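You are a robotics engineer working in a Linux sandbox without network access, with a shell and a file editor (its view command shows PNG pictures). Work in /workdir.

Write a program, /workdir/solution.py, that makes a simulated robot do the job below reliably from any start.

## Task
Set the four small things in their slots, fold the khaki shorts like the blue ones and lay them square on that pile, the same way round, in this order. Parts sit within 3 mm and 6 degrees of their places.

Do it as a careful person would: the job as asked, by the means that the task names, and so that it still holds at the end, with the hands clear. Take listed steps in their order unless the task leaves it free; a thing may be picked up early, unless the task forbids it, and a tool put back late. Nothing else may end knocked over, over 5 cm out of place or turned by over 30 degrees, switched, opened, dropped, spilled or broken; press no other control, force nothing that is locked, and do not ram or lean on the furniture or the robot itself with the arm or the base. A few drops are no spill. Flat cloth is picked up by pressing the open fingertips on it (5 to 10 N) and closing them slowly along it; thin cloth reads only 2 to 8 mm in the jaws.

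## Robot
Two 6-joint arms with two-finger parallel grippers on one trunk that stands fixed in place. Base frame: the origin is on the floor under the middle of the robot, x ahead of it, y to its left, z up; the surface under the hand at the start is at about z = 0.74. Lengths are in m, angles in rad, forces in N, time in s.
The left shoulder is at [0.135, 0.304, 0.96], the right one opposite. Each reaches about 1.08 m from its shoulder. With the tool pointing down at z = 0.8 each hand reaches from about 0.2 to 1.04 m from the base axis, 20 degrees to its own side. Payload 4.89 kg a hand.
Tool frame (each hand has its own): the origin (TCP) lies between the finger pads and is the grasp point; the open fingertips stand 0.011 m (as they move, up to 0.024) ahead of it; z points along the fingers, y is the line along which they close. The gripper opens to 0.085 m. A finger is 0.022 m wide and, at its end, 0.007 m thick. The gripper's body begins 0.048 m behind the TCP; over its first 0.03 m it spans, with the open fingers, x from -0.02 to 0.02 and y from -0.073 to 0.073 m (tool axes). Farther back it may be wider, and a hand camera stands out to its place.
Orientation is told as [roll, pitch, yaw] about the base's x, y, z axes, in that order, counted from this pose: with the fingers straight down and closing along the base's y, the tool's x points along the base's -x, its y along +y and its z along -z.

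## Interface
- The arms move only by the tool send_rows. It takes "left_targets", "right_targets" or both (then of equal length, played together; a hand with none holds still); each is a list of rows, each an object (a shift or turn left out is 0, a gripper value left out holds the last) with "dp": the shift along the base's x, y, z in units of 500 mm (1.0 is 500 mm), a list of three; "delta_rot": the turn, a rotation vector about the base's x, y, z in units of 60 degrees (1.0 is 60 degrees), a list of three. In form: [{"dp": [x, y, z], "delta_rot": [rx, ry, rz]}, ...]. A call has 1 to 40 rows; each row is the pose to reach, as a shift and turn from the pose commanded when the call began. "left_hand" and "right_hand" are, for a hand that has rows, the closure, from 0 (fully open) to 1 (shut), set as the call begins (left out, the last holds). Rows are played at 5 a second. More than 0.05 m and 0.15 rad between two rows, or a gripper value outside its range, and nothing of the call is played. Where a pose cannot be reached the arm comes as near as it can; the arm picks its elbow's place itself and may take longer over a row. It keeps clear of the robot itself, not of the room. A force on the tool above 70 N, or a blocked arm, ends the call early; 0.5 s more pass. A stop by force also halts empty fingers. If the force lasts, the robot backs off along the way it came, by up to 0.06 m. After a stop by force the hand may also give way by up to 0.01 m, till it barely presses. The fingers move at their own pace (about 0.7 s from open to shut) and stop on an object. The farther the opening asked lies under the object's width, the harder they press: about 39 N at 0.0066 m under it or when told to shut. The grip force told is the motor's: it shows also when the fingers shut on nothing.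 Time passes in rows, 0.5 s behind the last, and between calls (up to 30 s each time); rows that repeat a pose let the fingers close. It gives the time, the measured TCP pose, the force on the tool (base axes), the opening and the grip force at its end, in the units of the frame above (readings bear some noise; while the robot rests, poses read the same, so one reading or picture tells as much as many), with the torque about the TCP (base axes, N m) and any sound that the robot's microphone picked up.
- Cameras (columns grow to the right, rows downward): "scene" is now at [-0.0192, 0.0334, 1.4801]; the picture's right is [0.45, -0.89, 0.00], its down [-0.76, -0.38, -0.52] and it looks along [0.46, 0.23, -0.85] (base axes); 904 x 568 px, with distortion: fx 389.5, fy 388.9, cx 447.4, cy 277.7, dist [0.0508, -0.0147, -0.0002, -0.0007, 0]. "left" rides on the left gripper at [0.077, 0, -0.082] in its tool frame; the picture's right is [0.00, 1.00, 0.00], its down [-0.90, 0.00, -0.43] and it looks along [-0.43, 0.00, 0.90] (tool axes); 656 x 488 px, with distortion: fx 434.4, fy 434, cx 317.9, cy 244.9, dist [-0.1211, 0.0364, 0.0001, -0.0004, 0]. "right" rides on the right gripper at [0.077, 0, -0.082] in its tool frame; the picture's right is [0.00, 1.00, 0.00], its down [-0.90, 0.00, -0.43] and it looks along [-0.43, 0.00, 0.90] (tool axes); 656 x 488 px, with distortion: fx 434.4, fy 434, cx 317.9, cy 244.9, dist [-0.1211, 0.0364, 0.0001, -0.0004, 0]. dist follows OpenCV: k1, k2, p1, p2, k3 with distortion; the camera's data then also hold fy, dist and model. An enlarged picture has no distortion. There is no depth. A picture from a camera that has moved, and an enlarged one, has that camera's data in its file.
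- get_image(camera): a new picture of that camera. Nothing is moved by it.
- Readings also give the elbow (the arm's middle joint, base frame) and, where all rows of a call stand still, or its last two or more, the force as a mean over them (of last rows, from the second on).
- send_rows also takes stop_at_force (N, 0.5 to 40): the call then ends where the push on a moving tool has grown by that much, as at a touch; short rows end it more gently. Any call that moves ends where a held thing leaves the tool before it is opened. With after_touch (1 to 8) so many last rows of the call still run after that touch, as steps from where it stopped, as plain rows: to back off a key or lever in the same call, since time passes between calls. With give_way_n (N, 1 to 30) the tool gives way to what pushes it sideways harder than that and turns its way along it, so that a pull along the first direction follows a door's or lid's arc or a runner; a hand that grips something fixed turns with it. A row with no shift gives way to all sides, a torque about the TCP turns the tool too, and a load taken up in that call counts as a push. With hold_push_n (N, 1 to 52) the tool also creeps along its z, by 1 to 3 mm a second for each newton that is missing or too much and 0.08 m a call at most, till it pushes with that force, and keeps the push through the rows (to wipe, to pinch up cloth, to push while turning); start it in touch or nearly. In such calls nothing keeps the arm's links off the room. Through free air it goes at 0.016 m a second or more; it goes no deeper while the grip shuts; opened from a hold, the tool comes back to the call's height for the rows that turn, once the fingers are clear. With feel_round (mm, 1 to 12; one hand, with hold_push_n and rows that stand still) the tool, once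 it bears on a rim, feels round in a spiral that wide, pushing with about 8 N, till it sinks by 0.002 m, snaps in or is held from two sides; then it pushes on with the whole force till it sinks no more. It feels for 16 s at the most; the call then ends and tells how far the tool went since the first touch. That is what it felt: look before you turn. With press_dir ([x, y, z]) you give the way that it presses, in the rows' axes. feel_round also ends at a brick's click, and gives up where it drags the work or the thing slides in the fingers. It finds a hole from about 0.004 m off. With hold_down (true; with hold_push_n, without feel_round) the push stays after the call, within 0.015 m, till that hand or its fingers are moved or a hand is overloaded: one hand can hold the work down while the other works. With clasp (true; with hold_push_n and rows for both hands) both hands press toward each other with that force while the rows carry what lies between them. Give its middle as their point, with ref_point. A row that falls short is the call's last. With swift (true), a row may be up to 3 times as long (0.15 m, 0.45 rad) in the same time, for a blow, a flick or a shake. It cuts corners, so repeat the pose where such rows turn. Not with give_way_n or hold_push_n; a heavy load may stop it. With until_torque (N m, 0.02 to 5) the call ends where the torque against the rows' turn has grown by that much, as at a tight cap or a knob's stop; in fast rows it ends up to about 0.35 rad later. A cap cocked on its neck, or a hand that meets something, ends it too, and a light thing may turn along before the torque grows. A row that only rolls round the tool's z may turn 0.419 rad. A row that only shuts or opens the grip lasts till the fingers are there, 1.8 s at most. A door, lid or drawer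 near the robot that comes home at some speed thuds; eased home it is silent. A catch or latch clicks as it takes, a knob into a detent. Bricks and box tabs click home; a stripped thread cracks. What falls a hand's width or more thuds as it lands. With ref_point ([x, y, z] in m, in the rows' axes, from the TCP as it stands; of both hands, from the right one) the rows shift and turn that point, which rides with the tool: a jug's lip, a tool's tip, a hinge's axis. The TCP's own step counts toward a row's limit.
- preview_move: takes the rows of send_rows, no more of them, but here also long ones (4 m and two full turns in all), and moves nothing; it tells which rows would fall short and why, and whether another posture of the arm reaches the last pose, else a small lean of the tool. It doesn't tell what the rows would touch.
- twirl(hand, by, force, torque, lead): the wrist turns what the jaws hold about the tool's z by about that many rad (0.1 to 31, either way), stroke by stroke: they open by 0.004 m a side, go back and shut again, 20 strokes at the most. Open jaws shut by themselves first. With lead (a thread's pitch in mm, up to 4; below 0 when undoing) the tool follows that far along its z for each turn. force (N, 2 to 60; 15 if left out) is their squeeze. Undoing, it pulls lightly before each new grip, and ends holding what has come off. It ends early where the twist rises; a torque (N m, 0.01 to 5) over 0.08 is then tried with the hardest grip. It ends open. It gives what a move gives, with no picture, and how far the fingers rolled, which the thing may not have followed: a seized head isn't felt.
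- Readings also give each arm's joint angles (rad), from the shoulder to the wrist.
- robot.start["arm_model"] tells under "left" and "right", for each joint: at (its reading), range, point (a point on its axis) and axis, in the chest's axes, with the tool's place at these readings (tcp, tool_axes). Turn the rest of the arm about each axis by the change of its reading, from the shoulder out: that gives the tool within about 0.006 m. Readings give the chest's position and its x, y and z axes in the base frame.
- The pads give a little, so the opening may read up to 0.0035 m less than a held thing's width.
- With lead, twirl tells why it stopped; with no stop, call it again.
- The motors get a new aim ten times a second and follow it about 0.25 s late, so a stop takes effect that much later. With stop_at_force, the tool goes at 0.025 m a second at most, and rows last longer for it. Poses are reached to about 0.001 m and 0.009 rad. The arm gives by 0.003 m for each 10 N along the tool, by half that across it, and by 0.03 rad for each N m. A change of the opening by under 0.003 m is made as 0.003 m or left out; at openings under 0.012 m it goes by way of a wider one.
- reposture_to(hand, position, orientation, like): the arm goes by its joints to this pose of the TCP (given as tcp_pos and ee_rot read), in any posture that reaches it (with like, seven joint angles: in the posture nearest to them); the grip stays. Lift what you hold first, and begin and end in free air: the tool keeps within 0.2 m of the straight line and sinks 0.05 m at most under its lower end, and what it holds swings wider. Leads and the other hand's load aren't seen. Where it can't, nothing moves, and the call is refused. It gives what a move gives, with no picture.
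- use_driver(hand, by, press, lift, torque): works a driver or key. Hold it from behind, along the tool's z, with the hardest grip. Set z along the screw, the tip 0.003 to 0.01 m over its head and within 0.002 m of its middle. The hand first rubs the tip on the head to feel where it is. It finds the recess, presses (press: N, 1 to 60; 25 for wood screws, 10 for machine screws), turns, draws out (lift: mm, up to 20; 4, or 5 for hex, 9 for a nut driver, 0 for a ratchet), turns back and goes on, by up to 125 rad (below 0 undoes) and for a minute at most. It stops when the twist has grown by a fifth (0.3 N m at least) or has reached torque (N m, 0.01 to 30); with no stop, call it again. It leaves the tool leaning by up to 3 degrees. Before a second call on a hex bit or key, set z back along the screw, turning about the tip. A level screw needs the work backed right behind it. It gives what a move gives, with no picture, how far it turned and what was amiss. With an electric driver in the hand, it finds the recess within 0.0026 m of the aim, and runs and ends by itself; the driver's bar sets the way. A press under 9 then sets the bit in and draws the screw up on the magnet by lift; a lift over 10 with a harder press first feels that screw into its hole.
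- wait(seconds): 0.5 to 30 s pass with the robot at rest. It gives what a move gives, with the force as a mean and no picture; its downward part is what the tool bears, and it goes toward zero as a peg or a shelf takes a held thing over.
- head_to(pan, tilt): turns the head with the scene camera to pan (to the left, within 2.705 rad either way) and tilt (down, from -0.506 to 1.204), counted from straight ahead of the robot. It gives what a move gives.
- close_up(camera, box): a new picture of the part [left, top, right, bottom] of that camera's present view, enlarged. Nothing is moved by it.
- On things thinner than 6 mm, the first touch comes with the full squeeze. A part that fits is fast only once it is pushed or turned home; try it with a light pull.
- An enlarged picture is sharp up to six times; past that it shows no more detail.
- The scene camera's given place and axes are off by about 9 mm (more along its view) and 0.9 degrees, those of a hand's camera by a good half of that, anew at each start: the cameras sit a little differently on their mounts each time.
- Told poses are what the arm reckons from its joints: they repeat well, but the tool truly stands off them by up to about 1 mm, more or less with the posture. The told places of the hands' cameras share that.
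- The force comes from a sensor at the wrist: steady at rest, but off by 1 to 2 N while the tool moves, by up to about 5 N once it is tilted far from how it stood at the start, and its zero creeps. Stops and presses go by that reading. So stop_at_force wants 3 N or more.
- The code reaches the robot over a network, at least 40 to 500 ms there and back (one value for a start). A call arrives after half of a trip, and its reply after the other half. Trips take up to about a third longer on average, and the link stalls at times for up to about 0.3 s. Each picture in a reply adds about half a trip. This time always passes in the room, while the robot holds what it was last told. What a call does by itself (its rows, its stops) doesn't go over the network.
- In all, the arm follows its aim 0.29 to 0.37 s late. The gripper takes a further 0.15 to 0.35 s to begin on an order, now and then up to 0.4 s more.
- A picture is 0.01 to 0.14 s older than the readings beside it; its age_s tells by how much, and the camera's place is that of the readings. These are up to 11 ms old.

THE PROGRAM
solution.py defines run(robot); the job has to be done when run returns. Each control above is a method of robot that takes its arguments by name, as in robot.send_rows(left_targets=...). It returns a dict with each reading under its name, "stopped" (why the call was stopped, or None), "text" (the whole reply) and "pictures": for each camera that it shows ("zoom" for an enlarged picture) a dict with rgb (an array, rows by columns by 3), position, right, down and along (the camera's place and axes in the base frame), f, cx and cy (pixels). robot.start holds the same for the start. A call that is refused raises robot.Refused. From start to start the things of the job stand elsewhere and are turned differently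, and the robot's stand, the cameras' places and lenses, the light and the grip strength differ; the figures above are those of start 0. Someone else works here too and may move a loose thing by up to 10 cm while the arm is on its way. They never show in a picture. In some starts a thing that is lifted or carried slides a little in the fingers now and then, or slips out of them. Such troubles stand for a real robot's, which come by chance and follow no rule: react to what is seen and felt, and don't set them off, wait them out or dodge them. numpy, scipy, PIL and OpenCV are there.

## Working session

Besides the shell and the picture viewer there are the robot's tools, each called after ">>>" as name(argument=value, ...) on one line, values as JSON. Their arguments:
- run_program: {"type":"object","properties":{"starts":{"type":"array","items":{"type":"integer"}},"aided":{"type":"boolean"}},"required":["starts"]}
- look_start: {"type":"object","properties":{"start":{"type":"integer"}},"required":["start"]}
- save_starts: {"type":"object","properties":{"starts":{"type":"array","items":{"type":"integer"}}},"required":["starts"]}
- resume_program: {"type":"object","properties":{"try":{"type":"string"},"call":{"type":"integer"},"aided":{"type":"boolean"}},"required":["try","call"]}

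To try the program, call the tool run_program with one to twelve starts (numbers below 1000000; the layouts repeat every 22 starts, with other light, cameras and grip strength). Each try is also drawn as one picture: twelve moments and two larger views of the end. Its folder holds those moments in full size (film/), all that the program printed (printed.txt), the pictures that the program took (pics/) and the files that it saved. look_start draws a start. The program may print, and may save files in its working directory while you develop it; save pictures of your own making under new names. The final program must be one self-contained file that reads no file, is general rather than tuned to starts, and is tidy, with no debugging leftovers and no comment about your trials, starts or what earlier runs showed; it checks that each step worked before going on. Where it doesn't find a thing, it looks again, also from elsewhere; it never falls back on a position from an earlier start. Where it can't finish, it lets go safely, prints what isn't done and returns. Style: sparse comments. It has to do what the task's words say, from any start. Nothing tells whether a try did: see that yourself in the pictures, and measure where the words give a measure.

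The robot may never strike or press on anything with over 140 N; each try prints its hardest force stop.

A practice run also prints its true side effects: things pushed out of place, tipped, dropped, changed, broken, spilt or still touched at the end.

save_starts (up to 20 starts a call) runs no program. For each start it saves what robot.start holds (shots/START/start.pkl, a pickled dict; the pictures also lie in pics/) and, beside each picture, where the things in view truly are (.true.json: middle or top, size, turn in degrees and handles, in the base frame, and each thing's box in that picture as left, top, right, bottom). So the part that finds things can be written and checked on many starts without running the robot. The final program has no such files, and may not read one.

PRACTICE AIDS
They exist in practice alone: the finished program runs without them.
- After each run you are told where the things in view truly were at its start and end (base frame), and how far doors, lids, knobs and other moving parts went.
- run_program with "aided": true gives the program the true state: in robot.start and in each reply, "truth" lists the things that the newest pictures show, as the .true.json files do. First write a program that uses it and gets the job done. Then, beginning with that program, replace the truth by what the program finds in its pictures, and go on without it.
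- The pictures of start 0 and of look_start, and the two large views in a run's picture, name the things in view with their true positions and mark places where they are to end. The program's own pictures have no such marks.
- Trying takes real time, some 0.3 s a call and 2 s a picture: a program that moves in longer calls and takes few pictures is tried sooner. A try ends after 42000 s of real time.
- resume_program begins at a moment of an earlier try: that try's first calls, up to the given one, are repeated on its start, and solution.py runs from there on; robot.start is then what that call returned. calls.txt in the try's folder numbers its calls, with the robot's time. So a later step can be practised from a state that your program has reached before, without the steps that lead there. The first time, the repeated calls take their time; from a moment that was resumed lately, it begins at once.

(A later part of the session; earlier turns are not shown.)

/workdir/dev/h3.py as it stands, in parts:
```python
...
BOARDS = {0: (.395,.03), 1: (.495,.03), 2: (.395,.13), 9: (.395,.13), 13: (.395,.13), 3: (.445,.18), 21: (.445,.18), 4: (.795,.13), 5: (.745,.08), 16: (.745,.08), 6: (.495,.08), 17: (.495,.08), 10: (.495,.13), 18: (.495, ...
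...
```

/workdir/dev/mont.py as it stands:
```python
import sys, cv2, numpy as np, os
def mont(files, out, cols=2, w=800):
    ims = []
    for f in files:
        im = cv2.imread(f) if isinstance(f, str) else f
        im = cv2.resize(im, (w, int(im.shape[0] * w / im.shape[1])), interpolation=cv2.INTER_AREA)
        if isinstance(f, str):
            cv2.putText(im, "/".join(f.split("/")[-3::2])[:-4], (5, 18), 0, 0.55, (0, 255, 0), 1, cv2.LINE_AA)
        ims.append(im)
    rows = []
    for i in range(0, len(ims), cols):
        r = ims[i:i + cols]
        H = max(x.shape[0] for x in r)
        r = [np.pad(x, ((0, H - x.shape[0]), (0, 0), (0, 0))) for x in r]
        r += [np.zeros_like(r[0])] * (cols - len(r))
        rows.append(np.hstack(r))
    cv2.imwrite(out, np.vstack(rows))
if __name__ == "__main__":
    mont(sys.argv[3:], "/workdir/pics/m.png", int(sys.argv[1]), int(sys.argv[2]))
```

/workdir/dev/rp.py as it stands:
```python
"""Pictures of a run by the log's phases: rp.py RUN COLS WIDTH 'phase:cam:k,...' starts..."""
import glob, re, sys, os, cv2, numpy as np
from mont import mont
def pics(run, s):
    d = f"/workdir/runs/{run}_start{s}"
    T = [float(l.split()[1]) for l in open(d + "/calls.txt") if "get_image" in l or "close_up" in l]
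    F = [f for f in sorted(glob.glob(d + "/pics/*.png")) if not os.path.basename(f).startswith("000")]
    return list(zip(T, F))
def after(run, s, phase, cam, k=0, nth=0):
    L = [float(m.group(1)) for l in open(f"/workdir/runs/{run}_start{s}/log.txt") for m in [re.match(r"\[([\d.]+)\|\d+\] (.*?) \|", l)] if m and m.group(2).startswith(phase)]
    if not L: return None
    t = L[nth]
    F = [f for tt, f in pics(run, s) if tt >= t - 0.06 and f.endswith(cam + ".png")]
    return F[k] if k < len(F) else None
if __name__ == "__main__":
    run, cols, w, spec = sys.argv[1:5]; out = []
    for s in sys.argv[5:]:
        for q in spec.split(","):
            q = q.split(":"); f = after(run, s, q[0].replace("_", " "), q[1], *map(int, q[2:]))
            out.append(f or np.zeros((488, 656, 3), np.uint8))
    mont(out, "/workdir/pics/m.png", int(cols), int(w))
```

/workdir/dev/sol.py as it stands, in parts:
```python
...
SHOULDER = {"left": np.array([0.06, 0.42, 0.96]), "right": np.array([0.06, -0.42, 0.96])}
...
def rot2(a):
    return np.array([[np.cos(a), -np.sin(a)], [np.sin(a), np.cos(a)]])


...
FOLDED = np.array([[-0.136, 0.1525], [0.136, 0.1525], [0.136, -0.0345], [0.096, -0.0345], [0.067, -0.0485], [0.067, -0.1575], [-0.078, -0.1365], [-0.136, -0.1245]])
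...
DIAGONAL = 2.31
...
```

View /workdir/pics/m.png

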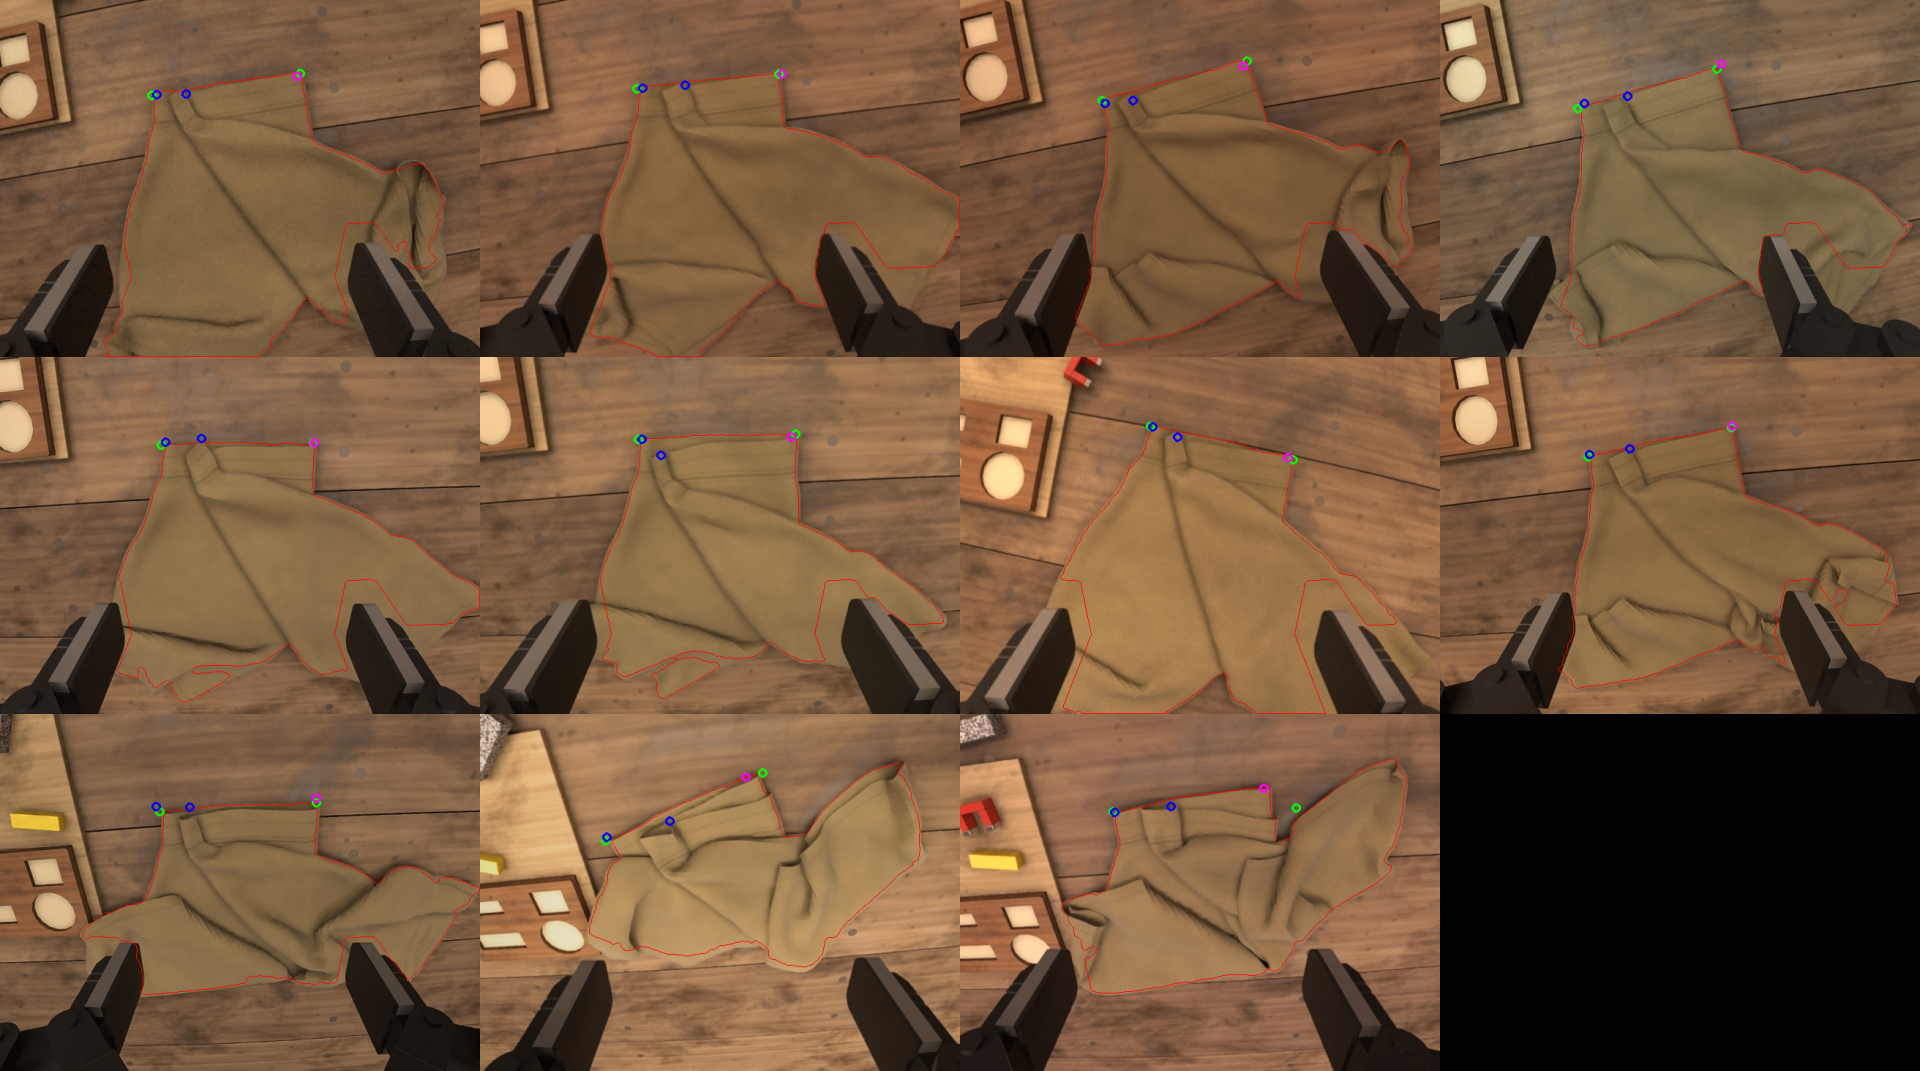

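```bash
cd /workdir/dev; python3 h3.py p; cp ../pics/m.png ../pics/p.png; python3 h3.py e; cp ../pics/m.png ../pics/e.png; python3 -c "
import cv2,numpy as np
a,b=cv2.imread('../pics/p.png'),cv2.imread('../pics/e.png'); cv2.imwrite('../pics/m.png',cv2.resize(np.vstack([a,b]),None,fx=.75,fy=.75,interpolation=cv2.INTER_AREA))"
```

```text
66 [ 0.678  0.166 -0.646] 0.0206 [ 0.001 -0.103] 0.004 -0.096 0.047
88 [ 0.659  0.169 -0.525] 0.0228 [-0.013 -0.105] 0.008 -0.104 0.039
110 [ 0.697  0.197 -0.681] 0.0062 [ 0.014 -0.024] 0.014 -0.023 0.067
132 [ 0.625 -0.196 -0.107] 0.0127 [ 0.038 -0.03 ] 0.036 -0.036 0.067
6 [ 0.856  0.3   -0.737] 0.012 [0.019 0.014] 0.066 -0.026 0.073
17 [ 0.64  -0.183  0.033] 0.0083 [0.015 0.003] 0.046 -0.021 0.072
14 [ 0.646 -0.007 -1.364] 0.0158 [0.038 0.051] 0.058 -0.029 0.083
7 [0.791 0.284 0.061] 0.0206 [0.03  0.011] 0.049 -0.095 0.056
5 [ 0.729 -0.173 -0.159] 0.0117 [0.021 0.011] 0.057 -0.036 0.072
12 [ 0.825 -0.175 -0.129] 0.0141 [ 0.048 -0.025] 0.031 -0.049 0.064
15 [ 0.823 -0.156 -1.756] 0.0161 [-0.045  0.011] 0.023 -0.096 0.049
110 [0.435 0.888 0.062] 0.0042 [ 0.01  -0.002] 0.007 -0.016 0.068
132 [0.462 0.887 0.163] 0.0164 [0.024 0.017] 0.022 -0.067 0.059
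6 [0.598 0.934 0.146] 0.0196 [0.015 0.05 ] 0.035 -0.067 0.066
17 [0.575 0.931 0.009] 0.0115 [-0.021  0.025] 0.038 -0.045 0.069
14 [0.584 1.083 0.151] 0.0335 [-0.021  0.181] 0.119 -0.082 0.068
7 [0.6   0.885 0.346] 0.0222 [0.004 0.077] 0.08 -0.07 0.067
5 [0.893 0.991 0.297] 0.0255 [0.049 0.049] 0.048 -0.081 0.054
12 [1.033 0.917 0.068] 0.0265 [0.06  0.134] 0.122 -0.065 0.069
15 [1.005 0.949 0.228] 0.0254 [-0.047  0.025] 0.022 -0.103 0.046
```

View /workdir/pics/m.png

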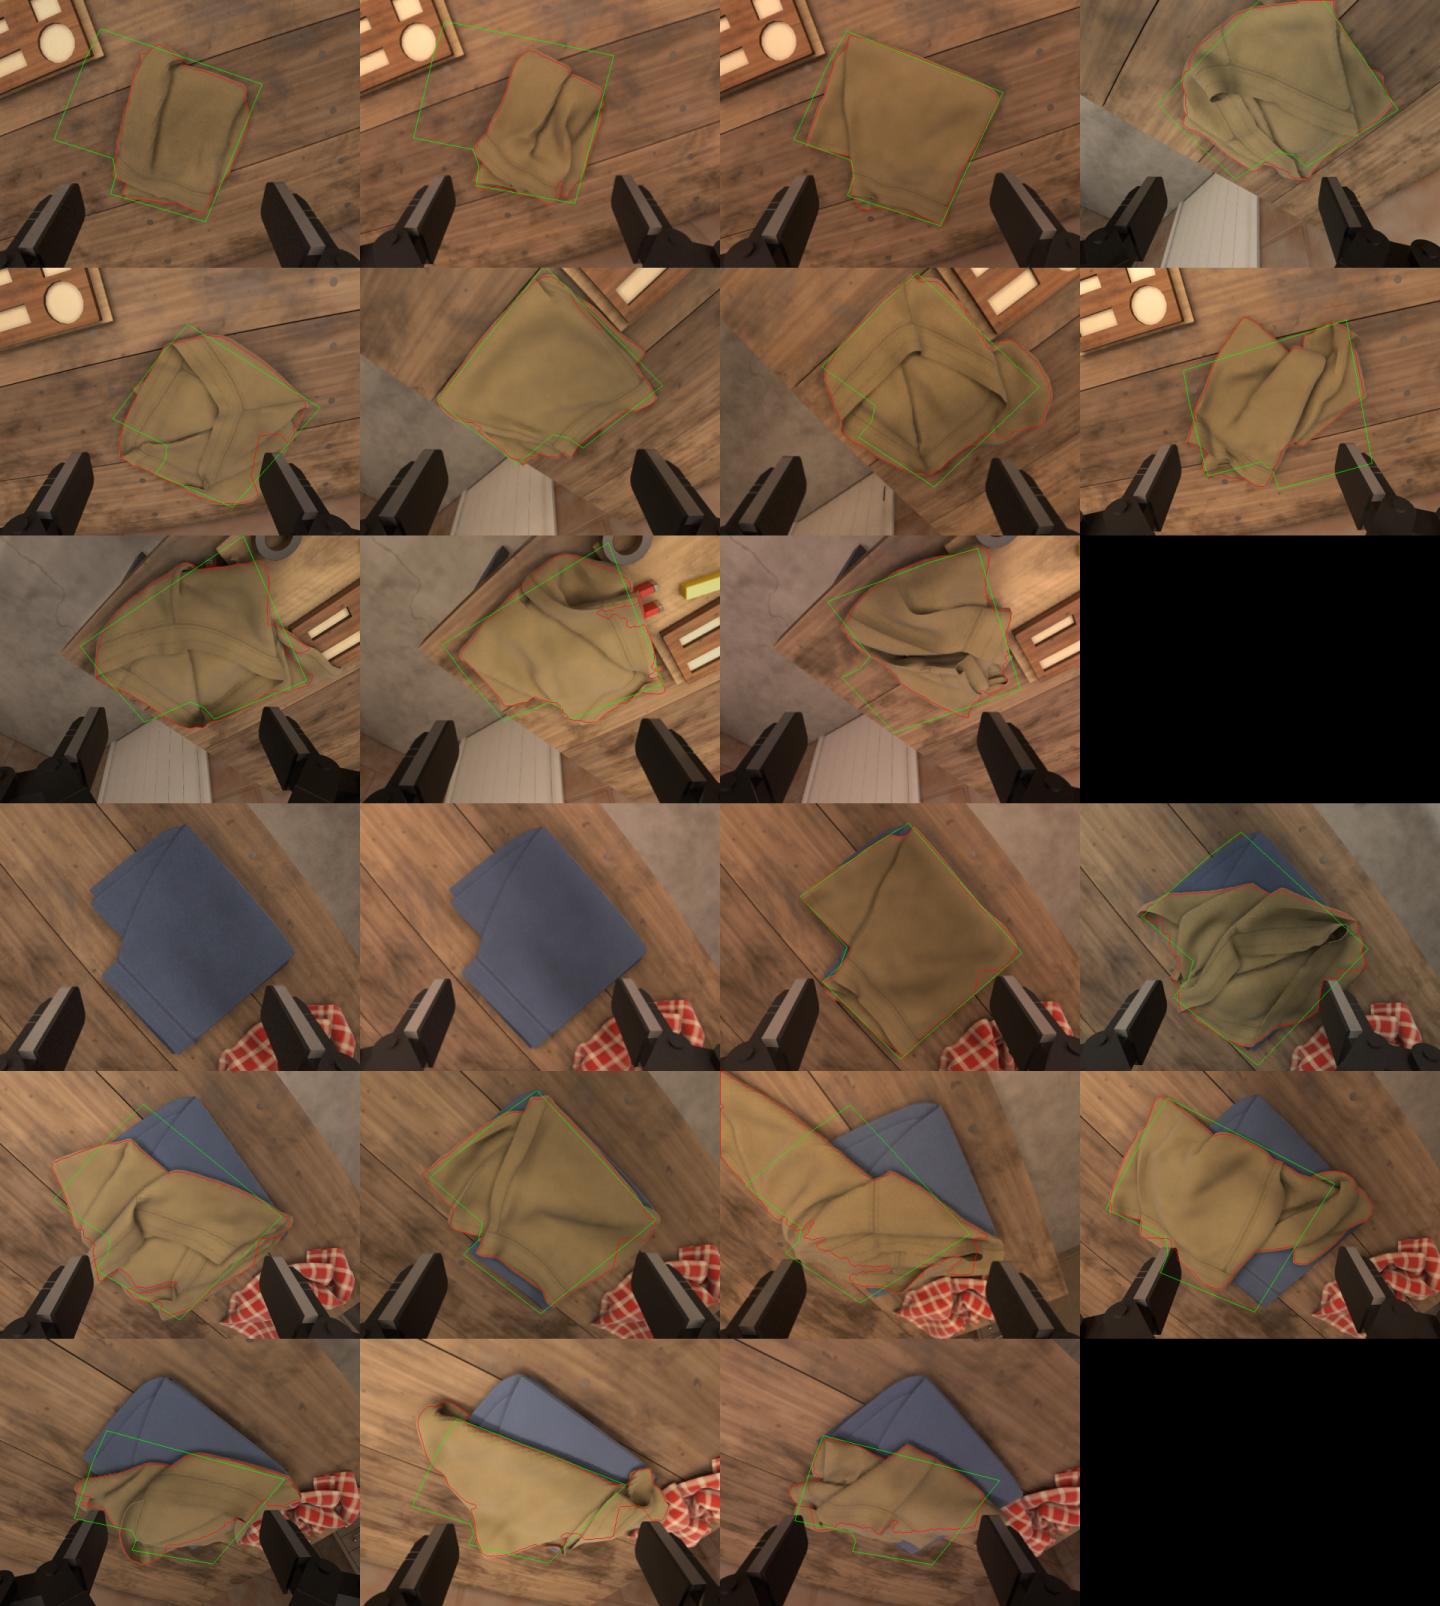

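```bash
cd /workdir
cat dev/s2.py; grep -n "PILES\|BOARDS\|def " dev/sim.py | head -50; ls /tmp/st | tr '\n' ' '; grep -n "PARS" dev/xs.py | head -3
```

```text
from hs import *
def f(key):
    logto(key); sh,=load("laid",key); s=sh.bot.robot; ims=[]; t0=s.t
    ot=sol.trace
    def tr(b,*a):
        ot(b,*a); P={h:s.H[h].p for h in HANDS}
        if a[0] in ("doubled","pack"):
            s.H["left"].p=np.array([0,2,1.]); ims.append(top(s,f"{key} "+(txt(score(s))[:14] if a[0] in ("pack",) else ""),size=240,span=.6 if a[0] in("laid","doubled") else .5)); s.H["left"].p=P["left"]
        if a[0] in ("hanging","pack up","drawn","over site"): ims.append(side(s,f"{a[0]} {s.t-t0:.0f}",size=240,span=.7,az=-2.9))
    sol.trace=tr
    try:
        e=sh.halve(); save(sh,"half",key,e)
        a=sh.take_band(*e); save(sh,"band",key,a)
        yaw=sh.fold(a); save(sh,"fold",key,yaw)
        patch,place,fault=sh.pack(yaw,TABLE+.004,TABLE+.014)
        sh.carry(patch,place); r=f"{fault:.3f} {sh.neat(.02)} {txt(score(s))}"
    except Trouble as e: r=str(e)
    except Exception: r=traceback.format_exc()
    sol.trace=ot
    print(key,r,round(s.t-t0),len(s.short),s.short[:2],flush=True)
    return (ims[:7]+[np.zeros((240,240,3),np.uint8)]*7)[:7]
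if __name__=="__main__": par(f,sys.argv[1:],7)
23:    def __init__(s, h):
28:    def tips(s):
35:    def __init__(s, layout=0, seed=0, reach=True, layers="all", **par):
40:    def place(s, layout):
49:    def floor(s, P):
56:    def gap(s, H):
65:    def count(s, idx):
71:    def step(s, goal=None, press=()):
128:    def idle(s, T):
132:    def send_rows(s, left_targets=None, right_targets=None, left_hand=None, right_hand=None, swift=False, stop_at_force=None, hold_push_n=None, **kw):
193:    def preview_move(s, **kw):
196:    def wait(s, seconds):
199:    def head_to(s, pan, tilt):
202:    def truth(s):
207:    def reply(s, stopped=None):
216:    def start(s):
219:    def camera(s, cam):
226:    def get_image(s, camera):
231:    def render(s, cam, x=None, hands=None, tint=False):
233:        def draw(X, A, T):
240:        def box(cen, size, R, col):
271:    def view(s, at=None, az=np.pi, el=np.pi / 2 - 1e-3, span=0.8, size=320, x=None, hands=None, label=""):
278:    def record(s, every=0.5):
281:    def frames(s, n=12, **kw):
284:    def attach(s, h, uv, R, r=0.016, p=None):
290:    def copy(s):
294:def sheet(ims, cols, path="/workdir/pics/m.png"):
band_0_1.pkl band_0_1_7.pkl band_12_2_5.pkl band_14_0.pkl band_14_0_12.pkl band_14_0_7.pkl band_17_3.pkl band_17_3_12.pkl band_17_3_7.pkl band_5_2_14.pkl band_9_1.pkl band_9_1_12.pkl fold_0_1.pkl fold_0_1_7.pkl fold_12_2_5.pkl fold_14_0.pkl fold_14_0_12.pkl fold_14_0_7.pkl fold_17_3.pkl fold_17_3_12.pkl fold_17_3_7.pkl fold_5_2_14.pkl fold_9_1.pkl fold_9_1_12.pkl half_0_1.pkl half_0_1_7.pkl half_12_2_5.pkl half_14_0.pkl half_14_0_12.pkl half_14_0_7.pkl half_17_3.pkl half_17_3_12.pkl half_17_3_7.pkl half_5_2_14.pkl half_9_1.pkl half_9_1_12.pkl hems_0_1.pkl hems_12_2.pkl hems_14_0.pkl hems_17_3.pkl hems_4_1.pkl hems_5_2.pkl hems_9_1.pkl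 laid_0_1.pkl laid_0_1_12.pkl laid_0_1_14.pkl laid_0_1_5.pkl laid_0_1_7.pkl laid_12_2.pkl laid_12_2_12.pkl laid_12_2_14.pkl laid_12_2_5.pkl laid_12_2_7.pkl laid_14_0.pkl laid_14_0_12.pkl laid_14_0_14.pkl laid_14_0_5.pkl laid_14_0_7.pkl laid_17_3.pkl laid_17_3_12.pkl laid_17_3_14.pkl laid_17_3_5.pkl laid_17_3_7.pkl laid_4_1.pkl laid_4_1_12.pkl laid_4_1_14.pkl laid_4_1_5.pkl laid_4_1_7.pkl laid_5_2.pkl laid_5_2_12.pkl laid_5_2_14.pkl laid_5_2_5.pkl laid_5_2_7.pkl laid_9_1.pkl laid_9_1_12.pkl laid_9_1_14.pkl laid_9_1_5.pkl laid_9_1_7.pkl log_0_1.txt log_0_1_7.txt log_12_2.txt log_12_2_5.txt log_14_0.txt log_14_0_12.txt log_14_0_7.txt log_15_0.txt log_17_3.txt log_17_3_12.txt log_17_3_7.txt log_4_1.txt log_5_2.txt log_5_2_14.txt log_6_2.txt log_9_1.txt log_9_1_12.txt log_x.txt 26:PARS = [dict(c=.018, comp=.02, mu=.8, mus=.5), dict(c=.021, comp=.05, mu=.6, mus=.6), dict(c=.025, comp=.02, mu=.5, mus=.3), dict(c=.02, comp=.01, mu=1.0, mus=.8)]
```

```bash
cd /workdir/dev; cat > w1.py <<'E'
from hs import *
from h3 import BOARDS
PILES = {0: (.44,.884,4), 2: (.455,1.0,0), 4: (.928,.985,-13), 5: (.838,.965,-2), 6: (.566,.94,0), 7: (.544,.933,0), 9: (.408,.981,-2), 12: (.972,.932,-6), 14: (.52,1.113,-4), 15: (.942,.934,-17), 16: (.819,.931,0), 18: (.546,.997,0), 21: (.52,1.03,6)}
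def tow(start, first, goal, last, length=0.24):
    def way(p):
        headings = np.interp(np.linspace(0, 1, 25), np.linspace(0, 1, 9), np.r_[first, p[1:]])
        ahead = np.c_[np.cos(headings), np.sin(headings)]
        return start + length * (ahead - ahead[0]) + p[0] / 24 * (np.cumsum(ahead, 0) - (ahead + ahead[0]) / 2), headings
    def misfit(p):
        xy, headings = way(p)
        bend = np.diff(headings) * 24 / p[0] * length
        return np.r_[1000 * (xy[-1] - goal), 60 * (headings[-1] - last), 0.5 * bend, 20 * np.maximum(abs(bend) - 0.85, 0), 300 * np.maximum(np.linalg.norm(xy - SHOULDER["left"][:2], axis=1) - 1.06, 0)]
    p = least_squares(misfit, np.r_[np.linalg.norm(goal - start), np.linspace(first, last, 9)[1:]]).x
    return (*way(p), p[0])
for yaw, dy in ((-.785, .31), (-1, .31), (-.785, .27)):
  print(yaw, dy)
  for L, (px, py, pa) in PILES.items():
    bx, by = BOARDS[L]; y = by + dy; F = np.array([min(bx + .12, .06 + np.sqrt(1.04 ** 2 - (y + .42) ** 2)), y]); K = F + rot2(yaw) @ [0, .24]
    a = np.radians(pa); goal = np.array([px, py]) + rot2(a) @ (FOLDED[0] + [.015, -.02])
    xy, H, S = tow(K, yaw + DIAGONAL, goal, a + DIAGONAL)
    print("  ", L, F.round(2), "end", (xy[-1] - goal).round(3), round(np.degrees(H[-1] - a - DIAGONAL), 1), "hitch", np.degrees(np.arctan(np.diff(H) * 24 / S * .24))[::3].round(), "r", np.linalg.norm(xy - [.06, .42], axis=1).max().round(3))
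E
python3 w1.py
```

```text
-0.785 0.31
   0 [0.52 0.34] end [-0.  0.] -0.0 hitch [11. 13. 16. 18. 20. 21. 23. 24.] r 0.645
   2 [0.52 0.44] end [-0.  0.] -0.0 hitch [11. 13. 15. 16. 18. 19. 20. 21.] r 0.763
   4 [0.64 0.44] end [-0.002 -0.001] -8.7 hitch [-41. -41. -20.  41.  41.  35.  27.  25.] r 1.063
   5 [0.71 0.39] end [-0.  0.] -0.0 hitch [-24. -13.  -0.  12.  24.  33.  40.  40.] r 1.038
   6 [0.62 0.39] end [-0.  0.] -0.0 hitch [ 9. 12. 14. 16. 18. 20. 22. 23.] r 0.769
   7 [0.56 0.39] end [-0.  0.] -0.0 hitch [ 4.  9. 12. 16. 20. 23. 25. 28.] r 0.756
   9 [0.52 0.44] end [0. 0.] -0.0 hitch [21. 20. 19. 17. 16. 14. 12. 10.] r 0.735
   12 [0.71 0.39] end [-0.003 -0.001] -12.1 hitch [-41. -41.   2.  41.  35.  28.  22.  38.] r 1.065
   14 [0.46 0.54] end [-0.  0.] -0.0 hitch [-9. -2.  6. 13. 20. 25. 31. 34.] r 0.907
   15 [0.71 0.39] end [-0.001 -0.   ] -3.1 hitch [-41. -40.   9.  40.  34.  27.  23.  27.] r 1.061
   16 [0.71 0.39] end [-0.  0.] -0.1 hitch [-24. -12.   1.  15.  27.  36.  40.  40.] r 1.01
   18 [0.62 0.44] end [-0.  0.] -0.0 hitch [12. 14. 15. 17. 18. 19. 19. 20.] r 0.798
   21 [0.56 0.49] end [-0.  0.] -0.0 hitch [ 4.  9. 13. 18. 22. 25. 28. 31.] r 0.822
-1 0.31
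   0 [0.52 0.34] end [-0.  0.] -0.0 hitch [20. 21. 22. 22. 22. 22. 21. 20.] r 0.659
   2 [0.52 0.44] end [-0.  0.] -0.0 hitch [20. 21. 21. 21. 20. 20. 19. 17.] r 0.763
   4 [0.64 0.44] end [-0.002 -0.001] -6.4 hitch [-41. -41.  33.  41.  38.  29.  24.  22.] r 1.062
   5 [0.71 0.39] end [-0.  0.] -0.0 hitch [-10.  -1.   8.  17.  24.  30.  35.  38.] r 1.031
   6 [0.62 0.39] end [-0.  0.] -0.0 hitch [19. 20. 21. 21. 21. 21. 20. 19.] r 0.771
   7 [0.56 0.39] end [-0.  0.] -0.0 hitch [15. 17. 19. 21. 22. 23. 23. 23.] r 0.752
   9 [0.52 0.44] end [0. 0.] 0.0 hitch [28. 27. 25. 22. 19. 15. 11.  7.] r 0.735
   12 [0.71 0.39] end [-0.002 -0.001] -10.5 hitch [-41. -34.  41.  39.  29.  25.  20.  34.] r 1.065
   14 [0.46 0.54] end [-0.  0.] -0.0 hitch [ 3.  8. 13. 18. 22. 25. 28. 30.] r 0.904
   15 [0.71 0.39] end [-0. -0.] -1.6 hitch [-40. -30.  40.  37.  29.  25.  21.  25.] r 1.061
   16 [0.71 0.39] end [-0.  0.] -0.0 hitch [-9.  1. 10. 18. 26. 32. 37. 40.] r 1.003
   18 [0.62 0.44] end [0. 0.] -0.0 hitch [21. 22. 21. 21. 20. 19. 18. 16.] r 0.798
   21 [0.56 0.49] end [-0.  0.] -0.0 hitch [14. 17. 20. 22. 24. 25. 26. 27.] r 0.817
-0.785 0.27
   0 [0.52 0.3 ] end [-0.  0.] -0.0 hitch [ 8. 11. 14. 17. 19. 21. 23. 24.] r 0.646
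   2 [0.52 0.4 ] end [-0.  0.] -0.0 hitch [ 8. 11. 13. 15. 17. 19. 21. 22.] r 0.763
   4 [0.7 0.4] end [-0.001 -0.001] -5.6 hitch [-41. -41.  18.  40.  33.  27.  23.  20.] r 1.062
   5 [0.76 0.35] end [-0.  0.] -0.0 hitch [-14.  -6.   3.  12.  20.  27.  33.  37.] r 1.024
   6 [0.62 0.35] end [-0.  0.] -0.0 hitch [ 7. 10. 13. 15. 18. 20. 22. 23.] r 0.769
   7 [0.56 0.35] end [-0.  0.] -0.0 hitch [ 2.  7. 11. 15. 19. 22. 25. 27.] r 0.756
   9 [0.52 0.4 ] end [0. 0.] -0.0 hitch [18. 17. 17. 16. 15. 14. 13. 12.] r 0.735
   12 [0.76 0.35] end [-0.002 -0.001] -9.6 hitch [-41. -41.  39.  32.  26.  23.  18.  33.] r 1.064
   14 [0.54 0.5 ] end [-0.  0.] -0.0 hitch [ 5.  8. 11. 13. 16. 18. 20. 22.] r 0.904
   15 [0.76 0.35] end [-0. -0.] -0.8 hitch [-40. -32.  31.  32.  26.  23.  20.  23.] r 1.06
   16 [0.76 0.35] end [-0.  0.] -0.0 hitch [-13.  -4.   5.  14.  21.  28.  34.  38.] r 0.995
   18 [0.62 0.4 ] end [-0.  0.] -0.0 hitch [10. 12. 14. 15. 17. 18. 20. 21.] r 0.798
   21 [0.56 0.45] end [-0.  0.] -0.0 hitch [ 2.  7. 12. 17. 21. 25. 28. 30.] r 0.821
```

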